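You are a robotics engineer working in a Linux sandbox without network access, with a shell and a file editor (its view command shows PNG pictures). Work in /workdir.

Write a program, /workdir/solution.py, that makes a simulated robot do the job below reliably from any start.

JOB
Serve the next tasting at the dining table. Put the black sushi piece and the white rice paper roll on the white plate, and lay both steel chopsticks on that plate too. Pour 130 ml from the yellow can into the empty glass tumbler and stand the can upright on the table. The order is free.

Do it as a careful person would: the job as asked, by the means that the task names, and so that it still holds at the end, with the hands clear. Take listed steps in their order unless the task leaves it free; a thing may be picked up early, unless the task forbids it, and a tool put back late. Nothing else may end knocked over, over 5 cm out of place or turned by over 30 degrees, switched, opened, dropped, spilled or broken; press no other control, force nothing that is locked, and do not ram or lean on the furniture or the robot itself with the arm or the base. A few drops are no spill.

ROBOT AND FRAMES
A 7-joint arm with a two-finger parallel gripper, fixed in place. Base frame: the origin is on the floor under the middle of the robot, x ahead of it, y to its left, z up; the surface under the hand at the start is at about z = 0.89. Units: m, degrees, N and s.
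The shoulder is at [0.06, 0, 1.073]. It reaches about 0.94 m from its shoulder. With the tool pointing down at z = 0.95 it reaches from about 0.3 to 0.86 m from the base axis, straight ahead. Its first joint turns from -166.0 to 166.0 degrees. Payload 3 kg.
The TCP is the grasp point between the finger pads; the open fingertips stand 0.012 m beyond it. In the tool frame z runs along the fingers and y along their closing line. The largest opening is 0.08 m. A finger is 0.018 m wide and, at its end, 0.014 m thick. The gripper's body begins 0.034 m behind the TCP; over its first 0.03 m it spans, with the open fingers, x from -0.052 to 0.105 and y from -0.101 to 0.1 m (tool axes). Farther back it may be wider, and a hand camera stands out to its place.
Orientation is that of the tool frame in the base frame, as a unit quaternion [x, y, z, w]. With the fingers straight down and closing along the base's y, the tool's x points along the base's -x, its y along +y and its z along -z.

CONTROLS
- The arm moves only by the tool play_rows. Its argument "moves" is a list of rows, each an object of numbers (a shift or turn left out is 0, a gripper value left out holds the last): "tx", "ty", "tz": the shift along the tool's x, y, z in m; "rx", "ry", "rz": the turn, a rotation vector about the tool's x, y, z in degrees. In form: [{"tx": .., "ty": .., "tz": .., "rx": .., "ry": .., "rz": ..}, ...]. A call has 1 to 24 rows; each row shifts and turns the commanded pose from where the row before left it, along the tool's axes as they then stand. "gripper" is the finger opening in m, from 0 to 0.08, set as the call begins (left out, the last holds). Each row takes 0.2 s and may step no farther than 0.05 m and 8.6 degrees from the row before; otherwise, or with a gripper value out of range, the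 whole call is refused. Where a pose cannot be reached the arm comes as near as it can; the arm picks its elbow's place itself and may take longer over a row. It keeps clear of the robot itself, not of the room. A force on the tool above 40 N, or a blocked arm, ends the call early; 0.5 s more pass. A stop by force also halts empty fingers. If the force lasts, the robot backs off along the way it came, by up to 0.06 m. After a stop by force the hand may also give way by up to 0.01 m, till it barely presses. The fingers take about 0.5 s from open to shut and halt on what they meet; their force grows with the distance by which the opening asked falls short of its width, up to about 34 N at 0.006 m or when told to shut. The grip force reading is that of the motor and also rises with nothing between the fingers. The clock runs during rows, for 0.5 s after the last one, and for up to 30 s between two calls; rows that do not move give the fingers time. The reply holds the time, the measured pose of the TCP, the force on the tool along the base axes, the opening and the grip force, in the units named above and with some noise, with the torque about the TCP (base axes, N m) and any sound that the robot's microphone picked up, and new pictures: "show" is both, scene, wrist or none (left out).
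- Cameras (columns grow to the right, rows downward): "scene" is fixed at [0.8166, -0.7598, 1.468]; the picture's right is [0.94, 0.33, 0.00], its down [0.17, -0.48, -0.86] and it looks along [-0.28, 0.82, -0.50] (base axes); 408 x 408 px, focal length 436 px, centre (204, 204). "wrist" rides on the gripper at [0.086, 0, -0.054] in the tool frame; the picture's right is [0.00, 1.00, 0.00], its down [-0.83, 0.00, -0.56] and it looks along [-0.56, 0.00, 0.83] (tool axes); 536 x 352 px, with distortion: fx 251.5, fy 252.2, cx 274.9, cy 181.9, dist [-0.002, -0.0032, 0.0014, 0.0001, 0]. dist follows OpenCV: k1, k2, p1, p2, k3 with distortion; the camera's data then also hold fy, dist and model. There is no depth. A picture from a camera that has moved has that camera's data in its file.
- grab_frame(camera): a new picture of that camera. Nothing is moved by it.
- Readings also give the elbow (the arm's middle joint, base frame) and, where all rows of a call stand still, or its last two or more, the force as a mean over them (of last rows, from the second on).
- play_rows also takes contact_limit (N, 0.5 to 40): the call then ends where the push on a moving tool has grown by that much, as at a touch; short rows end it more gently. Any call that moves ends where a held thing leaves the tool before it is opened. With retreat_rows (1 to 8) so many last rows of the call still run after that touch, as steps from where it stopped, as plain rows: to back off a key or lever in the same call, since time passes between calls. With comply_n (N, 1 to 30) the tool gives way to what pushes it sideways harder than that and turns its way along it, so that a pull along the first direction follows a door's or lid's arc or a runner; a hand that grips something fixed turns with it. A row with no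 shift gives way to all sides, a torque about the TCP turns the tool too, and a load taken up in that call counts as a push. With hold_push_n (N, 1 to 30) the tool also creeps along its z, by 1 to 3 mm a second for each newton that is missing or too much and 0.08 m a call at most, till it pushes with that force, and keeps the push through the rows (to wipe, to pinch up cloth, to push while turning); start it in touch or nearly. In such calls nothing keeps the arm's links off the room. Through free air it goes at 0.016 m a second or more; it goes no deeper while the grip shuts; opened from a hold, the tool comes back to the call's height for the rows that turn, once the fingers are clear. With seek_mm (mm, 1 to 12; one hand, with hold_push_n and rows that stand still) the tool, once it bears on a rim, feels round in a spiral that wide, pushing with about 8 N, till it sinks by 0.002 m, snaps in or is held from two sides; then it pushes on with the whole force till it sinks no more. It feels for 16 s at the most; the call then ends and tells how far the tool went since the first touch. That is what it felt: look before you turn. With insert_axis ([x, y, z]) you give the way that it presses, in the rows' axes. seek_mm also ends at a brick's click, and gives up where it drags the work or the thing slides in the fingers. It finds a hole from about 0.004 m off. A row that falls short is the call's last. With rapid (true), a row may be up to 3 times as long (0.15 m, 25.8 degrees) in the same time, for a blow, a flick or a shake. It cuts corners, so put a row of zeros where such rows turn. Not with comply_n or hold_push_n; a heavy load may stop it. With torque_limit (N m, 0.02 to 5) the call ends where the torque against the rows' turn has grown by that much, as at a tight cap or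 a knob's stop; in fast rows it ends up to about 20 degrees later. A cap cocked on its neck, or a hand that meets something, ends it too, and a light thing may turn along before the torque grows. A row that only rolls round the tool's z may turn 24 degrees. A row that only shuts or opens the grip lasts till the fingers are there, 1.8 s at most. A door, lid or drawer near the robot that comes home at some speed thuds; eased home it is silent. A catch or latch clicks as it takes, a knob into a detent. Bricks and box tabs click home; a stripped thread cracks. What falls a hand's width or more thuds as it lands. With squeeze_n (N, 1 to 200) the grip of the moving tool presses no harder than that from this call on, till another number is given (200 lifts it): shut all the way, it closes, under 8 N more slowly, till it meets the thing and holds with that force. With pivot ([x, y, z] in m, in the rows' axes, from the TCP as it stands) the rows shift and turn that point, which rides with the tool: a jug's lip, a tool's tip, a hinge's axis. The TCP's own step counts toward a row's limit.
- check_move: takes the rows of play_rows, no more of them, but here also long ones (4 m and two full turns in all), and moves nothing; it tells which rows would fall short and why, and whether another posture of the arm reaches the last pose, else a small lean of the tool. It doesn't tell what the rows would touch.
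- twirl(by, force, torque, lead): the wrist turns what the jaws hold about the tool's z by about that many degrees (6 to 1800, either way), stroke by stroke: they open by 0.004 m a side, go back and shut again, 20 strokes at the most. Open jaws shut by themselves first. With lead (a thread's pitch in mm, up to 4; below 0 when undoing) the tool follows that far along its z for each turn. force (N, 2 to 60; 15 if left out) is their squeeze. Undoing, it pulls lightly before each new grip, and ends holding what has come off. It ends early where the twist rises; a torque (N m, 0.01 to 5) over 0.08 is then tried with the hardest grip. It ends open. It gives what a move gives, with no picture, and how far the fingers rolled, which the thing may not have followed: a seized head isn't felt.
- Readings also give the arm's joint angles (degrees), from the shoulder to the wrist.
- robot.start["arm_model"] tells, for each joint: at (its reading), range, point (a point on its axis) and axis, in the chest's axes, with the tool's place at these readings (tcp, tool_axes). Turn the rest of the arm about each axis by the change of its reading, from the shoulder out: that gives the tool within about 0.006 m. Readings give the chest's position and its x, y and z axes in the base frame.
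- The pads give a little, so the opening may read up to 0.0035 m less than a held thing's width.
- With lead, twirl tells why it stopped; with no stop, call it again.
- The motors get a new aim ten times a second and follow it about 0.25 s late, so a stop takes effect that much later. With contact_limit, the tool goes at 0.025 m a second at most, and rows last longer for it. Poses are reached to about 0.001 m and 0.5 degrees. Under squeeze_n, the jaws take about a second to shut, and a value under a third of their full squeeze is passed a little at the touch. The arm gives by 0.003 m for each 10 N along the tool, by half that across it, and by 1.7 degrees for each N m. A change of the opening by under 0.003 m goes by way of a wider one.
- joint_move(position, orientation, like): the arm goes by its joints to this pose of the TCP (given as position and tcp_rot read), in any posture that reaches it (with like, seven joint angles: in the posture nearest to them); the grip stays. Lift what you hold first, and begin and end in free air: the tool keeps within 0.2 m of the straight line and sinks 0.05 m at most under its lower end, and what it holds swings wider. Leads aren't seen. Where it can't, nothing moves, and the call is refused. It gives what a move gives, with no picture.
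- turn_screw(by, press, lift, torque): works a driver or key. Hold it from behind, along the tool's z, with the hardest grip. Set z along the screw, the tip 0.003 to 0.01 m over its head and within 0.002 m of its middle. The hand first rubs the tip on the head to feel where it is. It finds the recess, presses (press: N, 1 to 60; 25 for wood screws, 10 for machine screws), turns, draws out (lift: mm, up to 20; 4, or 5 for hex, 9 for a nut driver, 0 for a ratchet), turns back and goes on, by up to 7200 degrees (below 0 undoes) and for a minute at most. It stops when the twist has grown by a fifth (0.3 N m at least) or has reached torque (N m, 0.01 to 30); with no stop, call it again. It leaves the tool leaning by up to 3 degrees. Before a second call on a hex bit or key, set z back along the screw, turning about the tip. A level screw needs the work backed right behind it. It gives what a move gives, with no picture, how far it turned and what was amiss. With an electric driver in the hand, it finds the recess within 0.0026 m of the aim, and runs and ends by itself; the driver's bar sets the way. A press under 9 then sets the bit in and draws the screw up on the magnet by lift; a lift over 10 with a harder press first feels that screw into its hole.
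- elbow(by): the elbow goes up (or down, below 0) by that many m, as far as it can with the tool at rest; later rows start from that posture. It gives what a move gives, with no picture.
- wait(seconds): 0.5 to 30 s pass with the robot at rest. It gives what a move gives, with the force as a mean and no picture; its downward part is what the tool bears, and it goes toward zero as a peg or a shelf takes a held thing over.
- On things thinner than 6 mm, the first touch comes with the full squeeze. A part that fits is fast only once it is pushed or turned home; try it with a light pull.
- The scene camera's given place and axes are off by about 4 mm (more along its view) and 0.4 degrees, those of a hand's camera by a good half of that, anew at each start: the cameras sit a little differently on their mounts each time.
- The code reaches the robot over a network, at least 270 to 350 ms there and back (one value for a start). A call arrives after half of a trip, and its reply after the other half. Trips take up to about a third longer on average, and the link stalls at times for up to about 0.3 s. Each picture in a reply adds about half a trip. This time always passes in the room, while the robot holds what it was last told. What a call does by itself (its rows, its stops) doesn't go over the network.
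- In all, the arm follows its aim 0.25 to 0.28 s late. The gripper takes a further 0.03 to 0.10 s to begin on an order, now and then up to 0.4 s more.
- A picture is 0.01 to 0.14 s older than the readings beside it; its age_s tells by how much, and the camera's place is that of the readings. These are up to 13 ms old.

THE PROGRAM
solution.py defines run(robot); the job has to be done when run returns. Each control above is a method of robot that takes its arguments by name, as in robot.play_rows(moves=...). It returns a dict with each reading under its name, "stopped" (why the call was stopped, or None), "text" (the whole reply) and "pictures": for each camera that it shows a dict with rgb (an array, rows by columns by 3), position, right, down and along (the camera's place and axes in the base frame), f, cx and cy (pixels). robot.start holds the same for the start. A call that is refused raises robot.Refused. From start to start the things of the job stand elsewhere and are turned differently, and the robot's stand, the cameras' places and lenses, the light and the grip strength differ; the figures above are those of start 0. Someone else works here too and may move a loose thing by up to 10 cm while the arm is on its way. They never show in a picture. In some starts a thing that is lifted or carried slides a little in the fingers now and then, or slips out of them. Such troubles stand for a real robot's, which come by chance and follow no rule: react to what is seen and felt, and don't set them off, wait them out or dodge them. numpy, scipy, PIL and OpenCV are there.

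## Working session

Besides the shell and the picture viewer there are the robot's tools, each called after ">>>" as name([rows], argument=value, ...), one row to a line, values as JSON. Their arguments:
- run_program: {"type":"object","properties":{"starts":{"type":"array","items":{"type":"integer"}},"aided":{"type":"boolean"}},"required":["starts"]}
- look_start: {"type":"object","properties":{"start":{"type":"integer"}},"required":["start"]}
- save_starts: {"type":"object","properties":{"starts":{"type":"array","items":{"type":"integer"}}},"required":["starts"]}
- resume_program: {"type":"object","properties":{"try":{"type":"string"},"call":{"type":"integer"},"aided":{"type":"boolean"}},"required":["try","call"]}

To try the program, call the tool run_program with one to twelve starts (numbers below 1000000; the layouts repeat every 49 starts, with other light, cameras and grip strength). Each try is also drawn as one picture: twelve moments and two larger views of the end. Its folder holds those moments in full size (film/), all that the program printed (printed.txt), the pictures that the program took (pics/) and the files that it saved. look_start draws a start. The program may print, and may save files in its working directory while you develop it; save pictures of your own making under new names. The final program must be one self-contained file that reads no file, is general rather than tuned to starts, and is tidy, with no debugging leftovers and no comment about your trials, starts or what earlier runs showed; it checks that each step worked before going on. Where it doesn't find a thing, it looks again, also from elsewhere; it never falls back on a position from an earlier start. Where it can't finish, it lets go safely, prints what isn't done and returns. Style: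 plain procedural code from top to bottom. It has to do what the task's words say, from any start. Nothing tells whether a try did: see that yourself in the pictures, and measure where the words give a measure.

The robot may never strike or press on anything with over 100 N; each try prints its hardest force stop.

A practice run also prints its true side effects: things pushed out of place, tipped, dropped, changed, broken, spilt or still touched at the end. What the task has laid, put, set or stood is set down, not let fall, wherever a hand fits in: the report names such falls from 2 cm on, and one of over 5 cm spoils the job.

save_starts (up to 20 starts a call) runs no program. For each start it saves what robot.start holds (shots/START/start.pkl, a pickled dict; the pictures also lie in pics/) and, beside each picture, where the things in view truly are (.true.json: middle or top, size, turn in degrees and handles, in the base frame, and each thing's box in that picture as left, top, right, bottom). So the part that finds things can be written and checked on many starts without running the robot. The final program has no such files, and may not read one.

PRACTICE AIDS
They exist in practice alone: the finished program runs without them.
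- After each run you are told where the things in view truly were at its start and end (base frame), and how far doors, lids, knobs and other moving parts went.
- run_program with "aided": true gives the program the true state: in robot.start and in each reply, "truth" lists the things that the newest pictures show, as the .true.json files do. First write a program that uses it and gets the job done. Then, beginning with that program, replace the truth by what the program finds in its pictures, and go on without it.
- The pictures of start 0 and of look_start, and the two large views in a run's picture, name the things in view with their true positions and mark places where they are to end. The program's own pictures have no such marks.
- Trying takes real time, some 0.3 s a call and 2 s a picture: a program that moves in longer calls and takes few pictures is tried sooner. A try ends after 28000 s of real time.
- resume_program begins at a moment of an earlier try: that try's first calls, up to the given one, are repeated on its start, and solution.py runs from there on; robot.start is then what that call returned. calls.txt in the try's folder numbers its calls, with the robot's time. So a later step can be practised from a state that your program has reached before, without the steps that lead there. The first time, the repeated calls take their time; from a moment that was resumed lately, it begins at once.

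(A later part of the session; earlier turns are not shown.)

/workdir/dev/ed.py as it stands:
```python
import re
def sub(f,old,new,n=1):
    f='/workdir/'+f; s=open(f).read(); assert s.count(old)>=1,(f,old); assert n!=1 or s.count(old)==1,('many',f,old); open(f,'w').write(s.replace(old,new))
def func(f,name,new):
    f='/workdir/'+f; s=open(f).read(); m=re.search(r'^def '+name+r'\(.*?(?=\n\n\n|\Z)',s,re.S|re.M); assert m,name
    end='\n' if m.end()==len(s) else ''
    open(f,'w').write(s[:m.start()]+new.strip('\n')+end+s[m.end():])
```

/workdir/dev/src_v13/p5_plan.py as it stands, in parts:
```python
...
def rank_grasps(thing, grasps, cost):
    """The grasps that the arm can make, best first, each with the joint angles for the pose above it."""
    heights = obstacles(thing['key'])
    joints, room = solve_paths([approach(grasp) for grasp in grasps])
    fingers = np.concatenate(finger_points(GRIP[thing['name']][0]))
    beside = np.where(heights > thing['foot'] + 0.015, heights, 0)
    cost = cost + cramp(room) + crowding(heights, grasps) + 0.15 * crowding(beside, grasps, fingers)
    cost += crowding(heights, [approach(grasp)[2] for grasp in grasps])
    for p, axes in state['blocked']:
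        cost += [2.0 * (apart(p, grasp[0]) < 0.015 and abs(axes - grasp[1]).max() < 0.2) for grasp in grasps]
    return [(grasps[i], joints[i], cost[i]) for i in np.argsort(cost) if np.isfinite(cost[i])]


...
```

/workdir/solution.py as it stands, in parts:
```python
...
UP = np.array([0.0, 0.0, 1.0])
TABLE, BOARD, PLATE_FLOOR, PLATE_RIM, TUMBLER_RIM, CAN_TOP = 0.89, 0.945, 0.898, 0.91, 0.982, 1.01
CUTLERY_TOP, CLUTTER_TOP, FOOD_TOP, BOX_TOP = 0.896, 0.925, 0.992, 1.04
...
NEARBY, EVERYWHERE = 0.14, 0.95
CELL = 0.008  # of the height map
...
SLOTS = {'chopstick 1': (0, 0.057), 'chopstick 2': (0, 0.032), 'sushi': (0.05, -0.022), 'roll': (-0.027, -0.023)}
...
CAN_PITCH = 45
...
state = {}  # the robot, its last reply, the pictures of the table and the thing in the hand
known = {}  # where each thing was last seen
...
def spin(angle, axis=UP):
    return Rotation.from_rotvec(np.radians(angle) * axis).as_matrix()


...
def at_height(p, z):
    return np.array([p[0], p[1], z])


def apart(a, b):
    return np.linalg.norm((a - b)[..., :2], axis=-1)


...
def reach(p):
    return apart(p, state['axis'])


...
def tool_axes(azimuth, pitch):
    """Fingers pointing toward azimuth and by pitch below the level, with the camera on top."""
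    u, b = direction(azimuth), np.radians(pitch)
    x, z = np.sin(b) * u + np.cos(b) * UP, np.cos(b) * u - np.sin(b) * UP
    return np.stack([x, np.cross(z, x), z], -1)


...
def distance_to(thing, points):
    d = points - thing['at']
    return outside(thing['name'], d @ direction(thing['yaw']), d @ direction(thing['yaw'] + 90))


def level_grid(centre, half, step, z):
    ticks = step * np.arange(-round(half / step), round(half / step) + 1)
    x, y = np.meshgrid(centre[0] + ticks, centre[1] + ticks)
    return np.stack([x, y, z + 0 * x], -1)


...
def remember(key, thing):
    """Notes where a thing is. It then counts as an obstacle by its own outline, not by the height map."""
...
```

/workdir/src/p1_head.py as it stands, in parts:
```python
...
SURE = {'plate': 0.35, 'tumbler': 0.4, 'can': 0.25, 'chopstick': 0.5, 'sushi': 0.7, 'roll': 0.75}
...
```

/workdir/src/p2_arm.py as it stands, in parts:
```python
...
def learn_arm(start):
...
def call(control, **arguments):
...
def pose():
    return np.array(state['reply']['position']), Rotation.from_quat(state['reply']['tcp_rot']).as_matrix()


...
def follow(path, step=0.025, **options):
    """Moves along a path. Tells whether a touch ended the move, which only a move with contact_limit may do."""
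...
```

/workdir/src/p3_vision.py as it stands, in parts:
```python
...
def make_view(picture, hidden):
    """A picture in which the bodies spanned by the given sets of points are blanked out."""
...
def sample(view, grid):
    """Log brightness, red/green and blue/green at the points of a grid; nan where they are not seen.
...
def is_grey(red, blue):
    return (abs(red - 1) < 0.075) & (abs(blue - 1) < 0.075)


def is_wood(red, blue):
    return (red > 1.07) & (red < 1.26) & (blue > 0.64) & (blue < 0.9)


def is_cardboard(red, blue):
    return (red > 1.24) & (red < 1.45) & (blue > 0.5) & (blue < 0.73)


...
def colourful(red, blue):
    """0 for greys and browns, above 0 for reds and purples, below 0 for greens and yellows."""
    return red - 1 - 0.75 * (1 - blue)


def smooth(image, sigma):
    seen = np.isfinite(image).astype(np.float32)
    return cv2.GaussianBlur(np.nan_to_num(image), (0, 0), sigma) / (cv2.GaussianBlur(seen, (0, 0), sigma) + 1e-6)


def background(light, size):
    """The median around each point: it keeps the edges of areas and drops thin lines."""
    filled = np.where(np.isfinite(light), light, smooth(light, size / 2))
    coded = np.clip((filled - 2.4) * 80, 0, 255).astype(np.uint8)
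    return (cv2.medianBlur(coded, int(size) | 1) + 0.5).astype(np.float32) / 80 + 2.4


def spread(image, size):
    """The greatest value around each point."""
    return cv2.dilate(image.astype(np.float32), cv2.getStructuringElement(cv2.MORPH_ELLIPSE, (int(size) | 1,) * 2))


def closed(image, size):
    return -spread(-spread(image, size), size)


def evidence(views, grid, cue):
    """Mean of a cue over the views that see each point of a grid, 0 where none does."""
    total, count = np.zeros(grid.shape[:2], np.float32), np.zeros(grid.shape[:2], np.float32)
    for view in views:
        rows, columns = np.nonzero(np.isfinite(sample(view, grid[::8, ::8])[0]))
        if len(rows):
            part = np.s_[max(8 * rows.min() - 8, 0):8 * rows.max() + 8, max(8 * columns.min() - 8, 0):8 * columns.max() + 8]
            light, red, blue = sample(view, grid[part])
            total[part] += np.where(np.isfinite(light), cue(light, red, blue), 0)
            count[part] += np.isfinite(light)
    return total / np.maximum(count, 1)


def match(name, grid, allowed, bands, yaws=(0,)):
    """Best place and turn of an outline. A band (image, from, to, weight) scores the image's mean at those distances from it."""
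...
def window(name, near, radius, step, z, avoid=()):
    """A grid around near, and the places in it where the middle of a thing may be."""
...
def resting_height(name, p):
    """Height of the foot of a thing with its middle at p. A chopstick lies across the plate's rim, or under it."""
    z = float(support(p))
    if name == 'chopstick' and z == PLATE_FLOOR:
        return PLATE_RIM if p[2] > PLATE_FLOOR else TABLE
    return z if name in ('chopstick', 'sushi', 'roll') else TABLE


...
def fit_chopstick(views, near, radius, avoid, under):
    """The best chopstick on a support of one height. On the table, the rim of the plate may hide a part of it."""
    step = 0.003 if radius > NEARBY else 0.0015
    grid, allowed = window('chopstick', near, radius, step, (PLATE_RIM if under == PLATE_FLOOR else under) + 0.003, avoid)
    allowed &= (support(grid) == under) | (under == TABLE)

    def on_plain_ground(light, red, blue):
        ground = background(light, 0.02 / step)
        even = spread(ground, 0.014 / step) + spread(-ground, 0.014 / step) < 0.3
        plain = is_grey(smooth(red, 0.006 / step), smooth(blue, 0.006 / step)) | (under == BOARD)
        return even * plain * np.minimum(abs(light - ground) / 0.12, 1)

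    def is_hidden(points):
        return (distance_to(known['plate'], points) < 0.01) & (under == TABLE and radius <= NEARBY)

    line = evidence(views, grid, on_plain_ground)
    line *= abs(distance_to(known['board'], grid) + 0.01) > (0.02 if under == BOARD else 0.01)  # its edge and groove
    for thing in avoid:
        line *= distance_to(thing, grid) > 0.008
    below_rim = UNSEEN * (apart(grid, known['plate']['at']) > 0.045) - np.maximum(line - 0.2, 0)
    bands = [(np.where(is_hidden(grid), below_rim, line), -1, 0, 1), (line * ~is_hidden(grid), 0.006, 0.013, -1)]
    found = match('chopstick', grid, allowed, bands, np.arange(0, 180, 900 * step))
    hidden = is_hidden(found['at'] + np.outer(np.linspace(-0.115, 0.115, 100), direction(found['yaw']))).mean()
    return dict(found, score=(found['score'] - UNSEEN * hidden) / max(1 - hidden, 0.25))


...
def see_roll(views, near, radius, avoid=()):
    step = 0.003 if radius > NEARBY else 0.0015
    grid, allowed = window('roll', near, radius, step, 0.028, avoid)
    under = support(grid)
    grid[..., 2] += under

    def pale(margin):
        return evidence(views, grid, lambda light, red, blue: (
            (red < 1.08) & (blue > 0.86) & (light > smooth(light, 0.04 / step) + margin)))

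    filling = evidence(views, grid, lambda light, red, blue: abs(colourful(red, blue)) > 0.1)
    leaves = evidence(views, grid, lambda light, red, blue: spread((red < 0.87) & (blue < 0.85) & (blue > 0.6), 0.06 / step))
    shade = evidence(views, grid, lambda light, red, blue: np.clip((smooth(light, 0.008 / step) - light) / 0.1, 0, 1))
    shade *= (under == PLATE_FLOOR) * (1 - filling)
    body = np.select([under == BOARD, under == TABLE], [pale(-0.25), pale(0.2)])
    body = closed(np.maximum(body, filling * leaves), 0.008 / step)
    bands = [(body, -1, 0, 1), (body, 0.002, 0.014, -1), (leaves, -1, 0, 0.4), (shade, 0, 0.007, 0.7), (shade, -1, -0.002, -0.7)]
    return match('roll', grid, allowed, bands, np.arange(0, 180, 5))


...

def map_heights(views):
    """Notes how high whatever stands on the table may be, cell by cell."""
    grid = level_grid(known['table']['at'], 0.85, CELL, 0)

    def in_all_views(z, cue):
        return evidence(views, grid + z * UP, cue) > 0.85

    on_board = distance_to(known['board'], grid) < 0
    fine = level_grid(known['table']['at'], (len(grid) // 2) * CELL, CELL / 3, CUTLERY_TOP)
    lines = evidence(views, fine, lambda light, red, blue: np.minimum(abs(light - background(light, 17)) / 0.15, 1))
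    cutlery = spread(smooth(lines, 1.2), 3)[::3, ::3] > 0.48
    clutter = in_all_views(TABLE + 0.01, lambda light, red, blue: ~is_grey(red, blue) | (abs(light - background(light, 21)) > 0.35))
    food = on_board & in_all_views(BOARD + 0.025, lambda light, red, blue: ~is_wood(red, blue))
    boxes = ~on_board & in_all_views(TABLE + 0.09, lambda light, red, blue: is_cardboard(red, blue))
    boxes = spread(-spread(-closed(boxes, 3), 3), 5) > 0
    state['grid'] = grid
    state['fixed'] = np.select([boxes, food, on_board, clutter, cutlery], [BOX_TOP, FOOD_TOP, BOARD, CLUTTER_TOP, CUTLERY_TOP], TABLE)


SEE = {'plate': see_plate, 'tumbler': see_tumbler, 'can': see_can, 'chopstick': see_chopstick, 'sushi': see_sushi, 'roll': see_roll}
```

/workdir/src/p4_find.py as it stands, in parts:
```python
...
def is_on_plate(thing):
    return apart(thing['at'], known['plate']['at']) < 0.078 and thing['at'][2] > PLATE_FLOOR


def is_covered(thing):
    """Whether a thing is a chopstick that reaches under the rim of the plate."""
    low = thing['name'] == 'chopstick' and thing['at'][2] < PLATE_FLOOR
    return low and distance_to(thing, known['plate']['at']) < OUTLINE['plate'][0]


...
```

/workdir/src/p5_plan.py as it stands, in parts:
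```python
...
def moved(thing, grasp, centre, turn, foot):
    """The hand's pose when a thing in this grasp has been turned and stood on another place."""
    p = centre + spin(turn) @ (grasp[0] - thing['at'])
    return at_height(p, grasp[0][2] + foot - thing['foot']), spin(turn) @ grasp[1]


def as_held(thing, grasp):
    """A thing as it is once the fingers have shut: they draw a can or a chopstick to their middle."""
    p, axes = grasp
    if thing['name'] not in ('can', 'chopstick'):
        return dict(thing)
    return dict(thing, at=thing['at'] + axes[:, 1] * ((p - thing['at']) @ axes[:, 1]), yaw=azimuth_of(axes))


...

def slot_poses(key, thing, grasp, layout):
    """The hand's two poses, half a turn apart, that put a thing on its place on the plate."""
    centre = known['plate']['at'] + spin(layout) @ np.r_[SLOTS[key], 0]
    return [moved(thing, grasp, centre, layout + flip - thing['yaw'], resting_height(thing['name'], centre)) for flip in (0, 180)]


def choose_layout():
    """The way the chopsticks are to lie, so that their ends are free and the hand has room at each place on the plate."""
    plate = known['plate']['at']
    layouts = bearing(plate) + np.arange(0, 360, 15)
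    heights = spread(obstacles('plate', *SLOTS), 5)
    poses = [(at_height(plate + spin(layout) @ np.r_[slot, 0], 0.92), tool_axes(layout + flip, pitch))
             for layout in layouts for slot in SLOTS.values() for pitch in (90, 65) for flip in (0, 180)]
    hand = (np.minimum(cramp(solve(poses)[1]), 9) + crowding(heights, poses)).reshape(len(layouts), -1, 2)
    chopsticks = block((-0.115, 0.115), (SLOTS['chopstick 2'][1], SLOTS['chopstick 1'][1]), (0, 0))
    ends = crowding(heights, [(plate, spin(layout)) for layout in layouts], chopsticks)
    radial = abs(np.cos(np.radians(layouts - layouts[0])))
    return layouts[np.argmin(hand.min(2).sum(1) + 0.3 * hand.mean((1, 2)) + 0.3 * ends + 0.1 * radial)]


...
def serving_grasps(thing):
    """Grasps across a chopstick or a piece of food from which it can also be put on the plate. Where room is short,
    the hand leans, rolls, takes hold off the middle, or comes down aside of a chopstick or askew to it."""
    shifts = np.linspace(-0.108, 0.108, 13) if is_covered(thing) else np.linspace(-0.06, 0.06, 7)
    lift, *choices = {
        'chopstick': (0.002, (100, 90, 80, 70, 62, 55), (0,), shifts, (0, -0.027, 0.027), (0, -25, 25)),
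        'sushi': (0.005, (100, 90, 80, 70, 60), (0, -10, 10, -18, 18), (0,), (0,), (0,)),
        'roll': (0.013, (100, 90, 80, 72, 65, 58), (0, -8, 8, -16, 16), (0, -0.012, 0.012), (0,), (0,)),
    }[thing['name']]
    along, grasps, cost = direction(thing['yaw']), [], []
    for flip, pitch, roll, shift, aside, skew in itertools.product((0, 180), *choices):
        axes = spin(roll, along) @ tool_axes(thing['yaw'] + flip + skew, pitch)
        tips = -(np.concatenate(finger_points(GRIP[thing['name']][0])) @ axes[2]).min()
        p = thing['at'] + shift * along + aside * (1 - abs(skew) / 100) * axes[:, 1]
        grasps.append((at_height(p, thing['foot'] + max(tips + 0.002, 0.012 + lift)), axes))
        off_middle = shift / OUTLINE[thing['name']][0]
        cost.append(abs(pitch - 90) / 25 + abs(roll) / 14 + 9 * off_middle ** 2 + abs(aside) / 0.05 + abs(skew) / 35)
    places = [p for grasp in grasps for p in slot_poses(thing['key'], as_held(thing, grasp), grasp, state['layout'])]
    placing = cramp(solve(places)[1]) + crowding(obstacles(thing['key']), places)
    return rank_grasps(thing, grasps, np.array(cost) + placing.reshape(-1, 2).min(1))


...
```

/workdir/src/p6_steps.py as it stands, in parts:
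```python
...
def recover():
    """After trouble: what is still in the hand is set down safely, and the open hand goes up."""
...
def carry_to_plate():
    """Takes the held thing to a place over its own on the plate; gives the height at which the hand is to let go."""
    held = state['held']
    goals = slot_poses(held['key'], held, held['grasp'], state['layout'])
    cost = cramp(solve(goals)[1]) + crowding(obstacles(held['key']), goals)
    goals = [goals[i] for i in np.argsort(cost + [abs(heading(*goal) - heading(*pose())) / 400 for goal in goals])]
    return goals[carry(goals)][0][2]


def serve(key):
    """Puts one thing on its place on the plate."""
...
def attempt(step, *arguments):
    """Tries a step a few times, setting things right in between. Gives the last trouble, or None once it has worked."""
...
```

>>> resume_program(try="031_start60", call=52, aided=true)

```text
start 60: the program ran to its end; ended at 3521 s after 822 calls; force stops 0; side effects: none; picture: runs/032_start60/film.png
truly, at the start (base frame, m): steel chopstick middle [0.766, -0.091, 0.893], turned 33.0 degrees; side plate middle [0.477, 0.095, 0.9], turned 74.0 degrees; steel chopstick middle [0.624, 0.001, 0.893], turned -141.0 degrees; sushi piece middle [0.763, 0.22, 0.958]; rice paper roll middle [0.865, 0.345, 0.966]; sparkling water can middle [0.586, 0.637, 0.95], turned -162.0 degrees; tumbler middle [0.255, 0.242, 0.936], turned 180.0 degrees
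truly, at the end (base frame, m): steel chopstick middle [0.522, 0.049, 0.913], turned 95.0 degrees; side plate middle [0.58, 0.05, 0.9], turned 64.0 degrees; steel chopstick middle [0.625, 0.0, 0.893], turned -141.0 degrees; sushi piece middle [0.597, 0.1, 0.91]; rice paper roll middle [0.605, 0.025, 0.918]; sparkling water can middle [0.383, 0.2, 0.95], turned -35.0 degrees; tumbler middle [0.255, 0.242, 0.936], turned 180.0 degrees; dessert takeaway box front flap middle [0.945, -0.001, 0.982], turned to 100.0 degrees (shut 0.0, open 100.0); dessert takeaway box left flap middle [0.92, 0.107, 0.98], turned to 88.0 degrees (shut 0.0, open 100.0); pickled cabbage bit middle [0.618, 0.338, 0.95], turned -45.0 degrees
truly, parts that move: ring pull turns from 0 (shut) to 80 (open) degrees: 16 at the start, 15.9 to 16 on the way, 15.9 at the end; dessert takeaway box left flap turns from 0 (shut) to 100 (open) degrees: 88 at the start, 88 to 88 on the way, 88 at the end; dessert takeaway box front flap turns from 0 (shut) to 100 (open) degrees: 100 at the start, 100 to 100 on the way, 100 at the end; dessert takeaway box back flap turns from 0 (shut) to 100 (open) degrees: 86 at the start, 86 to 86 on the way, 86 at the end; lasagne takeaway box left flap turns from 0 (shut) to 100 (open) degrees: 90 at the start, 90 to 90 on the way, 90 at the end; dessert takeaway box right flap turns from 0 (shut) to 100 (open) degrees: 104 at the start, 104 to 104 on the way, 104 at the end; lasagne takeaway box front flap turns from 0 (shut) to 100 (open) degrees: 84 at the start, 84 to 84 on the way, 84 at the end
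Trouble: the chopstick was not found.
Trouble: the chopstick was not found.
Trouble: the chopstick was not found.
Trouble: the chopstick was not found.
Trouble: the chopstick was not found.
Trouble: the chopstick was not found.
Trouble: the chopstick was not found.
Trouble: the chopstick was not found.
Trouble: the chopstick was not found.
Trouble: the chopstick was not found.
Not done: putting chopstick 2 on the plate (the chopstick was not found).
Poured 134 ml by weight.
```

```bash
cd /workdir; grep -n "chopstick" runs/032_start60/log.txt | cut -c1-150 | head -70
```

```text
5: 174.0    see_chopstick [8v n10] chopstick [ 0.7612 -0.0908] yaw 32 sc 0.46
6: 174.0    see_chopstick [8v n10] chopstick [0.4813 0.5298] yaw 51 sc 0.32
13: 220.7    see_chopstick [2v n14] chopstick [ 0.7628 -0.0933] yaw 32 sc 0.71
14: 220.7 locate chopstick 1 -> chopstick 1 [ 0.7628 -0.0933] yaw 32 sc 0.71 [ 0.668  -0.0785  1.1197] 0.0796 
16: 242.7    see_chopstick [1v n15] chopstick [ 0.7647 -0.0906] yaw 32 sc 0.61
17: 242.7    see_chopstick [1v n15] chopstick [ 0.7418 -0.105 ] yaw 32 sc 0.62
18: 242.7 is_unmoved chopstick 1 [ 0.7628 -0.0933] yaw 32 sc 0.71 -> True [ 0.7624 -0.0918  0.9687] 0.0796 
20: 269.3 pick chopstick 1 [ 0.7628 -0.0933] yaw 32 sc 0.71 <632> -> None [ 0.7641 -0.0945  0.9206] 0.0035 13.3
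26: 309.9    see_chopstick [2v n18] chopstick [0.524  0.0468] yaw 96 sc 0.62
27: 309.9 locate chopstick 1 -> chopstick 1 [0.524  0.0468] yaw 96 sc 0.62 [0.5607 0.1277 1.119 ] 0.0797 
28: 309.9 serve chopstick 1 -> None [0.5607 0.1277 1.119 ] 0.0797 
31: 332.0    see_chopstick [2v n22] chopstick [0.4708 0.5178] yaw 53 sc 0.39
32: 332.0    see_chopstick [1v n22] chopstick [0.4378 0.477 ] yaw 47 sc 0.38
33: 332.0    see_chopstick [1v n22] chopstick [0.4826 0.5283] yaw 50 sc 0.41
34: 354.6    see_chopstick [2v n24] chopstick [0.4617 0.5013] yaw 53 sc 0.30
35: 354.6    see_chopstick [1v n24] chopstick [0.4449 0.4801] yaw 53 sc 0.36
36: 354.6    see_chopstick [1v n24] chopstick [0.4693 0.4994] yaw 47 sc 0.28
37: 394.4    see_chopstick [9v n33] chopstick [0.4813 0.5292] yaw 51 sc 0.35
38: 407.0    see_chopstick [2v n35] chopstick [0.4722 0.5171] yaw 53 sc 0.35
39: 407.0    see_chopstick [1v n35] chopstick [0.4707 0.5158] yaw 51 sc 0.42
40: 407.0    see_chopstick [1v n35] chopstick [0.484  0.5279] yaw 51 sc 0.35
41: 428.7    see_chopstick [2v n37] chopstick [0.4333 0.471 ] yaw 47 sc 0.43
42: 428.7    see_chopstick [1v n37] chopstick [0.4331 0.4711] yaw 47 sc 0.43
43: 428.7    see_chopstick [1v n37] chopstick [0.4335 0.4709] yaw 47 sc 0.43
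44: 448.9    see_chopstick [2v n39] chopstick [0.4562 0.501 ] yaw 54 sc 0.35
45: 448.9    see_chopstick [1v n39] chopstick [0.4723 0.5174] yaw 51 sc 0.43
46: 448.9    see_chopstick [1v n39] chopstick [0.4712 0.5265] yaw 57 sc 0.32
47: 448.9    see_chopstick [9v n39] chopstick [0.6773 0.7289] yaw 86 sc 0.22
48: 474.5    see_chopstick [2v n41] chopstick [0.5761 0.6573] yaw 174 sc 0.13
49: 474.5    see_chopstick [1v n41] chopstick [0.5516 0.6886] yaw 69 sc 0.19
50: 474.5    see_chopstick [1v n41] chopstick [0.5574 0.6627] yaw 178 sc 0.15
51: 494.5    see_chopstick [2v n43] chopstick [0.539 0.041] yaw 96 sc 0.09
52: 494.5    see_chopstick [1v n43] chopstick [0.6176 0.0104] yaw 34 sc 0.28
53: 494.5    see_chopstick [1v n43] chopstick [0.6345 0.0074] yaw 39 sc 0.44
54: 522.2    see_chopstick [2v n45] chopstick [0.6349 0.005 ] yaw 38 sc 0.38
55: 522.2    see_chopstick [1v n45] chopstick [ 0.5128 -0.021 ] yaw 104 sc 0.42
56: 522.2    see_chopstick [1v n45] chopstick [0.6317 0.0039] yaw 39 sc 0.41
57: 554.9    see_chopstick [2v n47] chopstick [0.6324 0.0058] yaw 39 sc 0.38
58: 554.9    see_chopstick [1v n47] chopstick [0.6325 0.0053] yaw 39 sc 0.44
59: 554.9    see_chopstick [1v n47] chopstick [0.4325 0.0067] yaw 26 sc 0.31
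60: 554.9 TROUBLE in locate the chopstick was not found [0.4499 0.0486 1.1199] 0.0797
63: 600.6    see_chopstick [2v n51] chopstick [0.4723 0.5192] yaw 53 sc 0.40
64: 600.6    see_chopstick [1v n51] chopstick [0.4704 0.5164] yaw 53 sc 0.43
65: 600.6    see_chopstick [1v n51] chopstick [0.4335 0.4716] yaw 47 sc 0.40
66: 622.8    see_chopstick [2v n53] chopstick [0.4689 0.515 ] yaw 53 sc 0.38
67: 622.8    see_chopstick [1v n53] chopstick [0.4568 0.4998] yaw 53 sc 0.33
68: 622.8    see_chopstick [1v n53] chopstick [0.4703 0.5165] yaw 53 sc 0.44
69: 643.5    see_chopstick [2v n55] chopstick [0.535 0.555] yaw 38 sc 0.19
70: 643.5    see_chopstick [1v n55] chopstick [0.466  0.5073] yaw 51 sc 0.24
71: 643.5    see_chopstick [1v n55] chopstick [0.4705 0.5063] yaw 54 sc 0.18
72: 676.6    see_chopstick [8v n63] chopstick [0.461  0.5038] yaw 51 sc 0.32
73: 691.6    see_chopstick [2v n65] chopstick [0.4728 0.5171] yaw 51 sc 0.38
74: 691.6    see_chopstick [1v n65] chopstick [0.47   0.5142] yaw 53 sc 0.34
75: 691.6    see_chopstick [1v n65] chopstick [0.4833 0.5307] yaw 51 sc 0.43
76: 710.3    see_chopstick [2v n67] chopstick [0.4339 0.471 ] yaw 47 sc 0.41
77: 710.3    see_chopstick [1v n67] chopstick [0.4382 0.4764] yaw 47 sc 0.41
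78: 710.3    see_chopstick [1v n67] chopstick [0.434  0.4709] yaw 47 sc 0.42
79: 730.6    see_chopstick [2v n69] chopstick [0.4583 0.5038] yaw 54 sc 0.34
80: 730.6    see_chopstick [1v n69] chopstick [0.4686 0.5129] yaw 51 sc 0.41
81: 730.6    see_chopstick [1v n69] chopstick [0.4386 0.4768] yaw 57 sc 0.32
82: 730.6    see_chopstick [8v n69] chopstick [0.5158 0.5975] yaw 54 sc 0.23
83: 757.1    see_chopstick [2v n71] chopstick [0.4572 0.4985] yaw 51 sc 0.36
84: 757.1    see_chopstick [1v n71] chopstick [0.4545 0.4942] yaw 51 sc 0.38
85: 757.1    see_chopstick [1v n71] chopstick [0.4547 0.497 ] yaw 53 sc 0.36
86: 777.8    see_chopstick [2v n73] chopstick [0.5393 0.0403] yaw 97 sc 0.09
87: 777.8    see_chopstick [1v n73] chopstick [0.4987 0.0355] yaw 104 sc 0.28
88: 777.8    see_chopstick [1v n73] chopstick [0.63  0.002] yaw 40 sc 0.33
89: 777.8 TROUBLE in locate the chopstick was not found [ 0.521  -0.0214  1.1194] 0.0797
92: 815.2    see_chopstick [2v n77] chopstick [0.4709 0.5178] yaw 53 sc 0.40
93: 815.2    see_chopstick [1v n77] chopstick [0.4333 0.4716] yaw 47 sc 0.39
```

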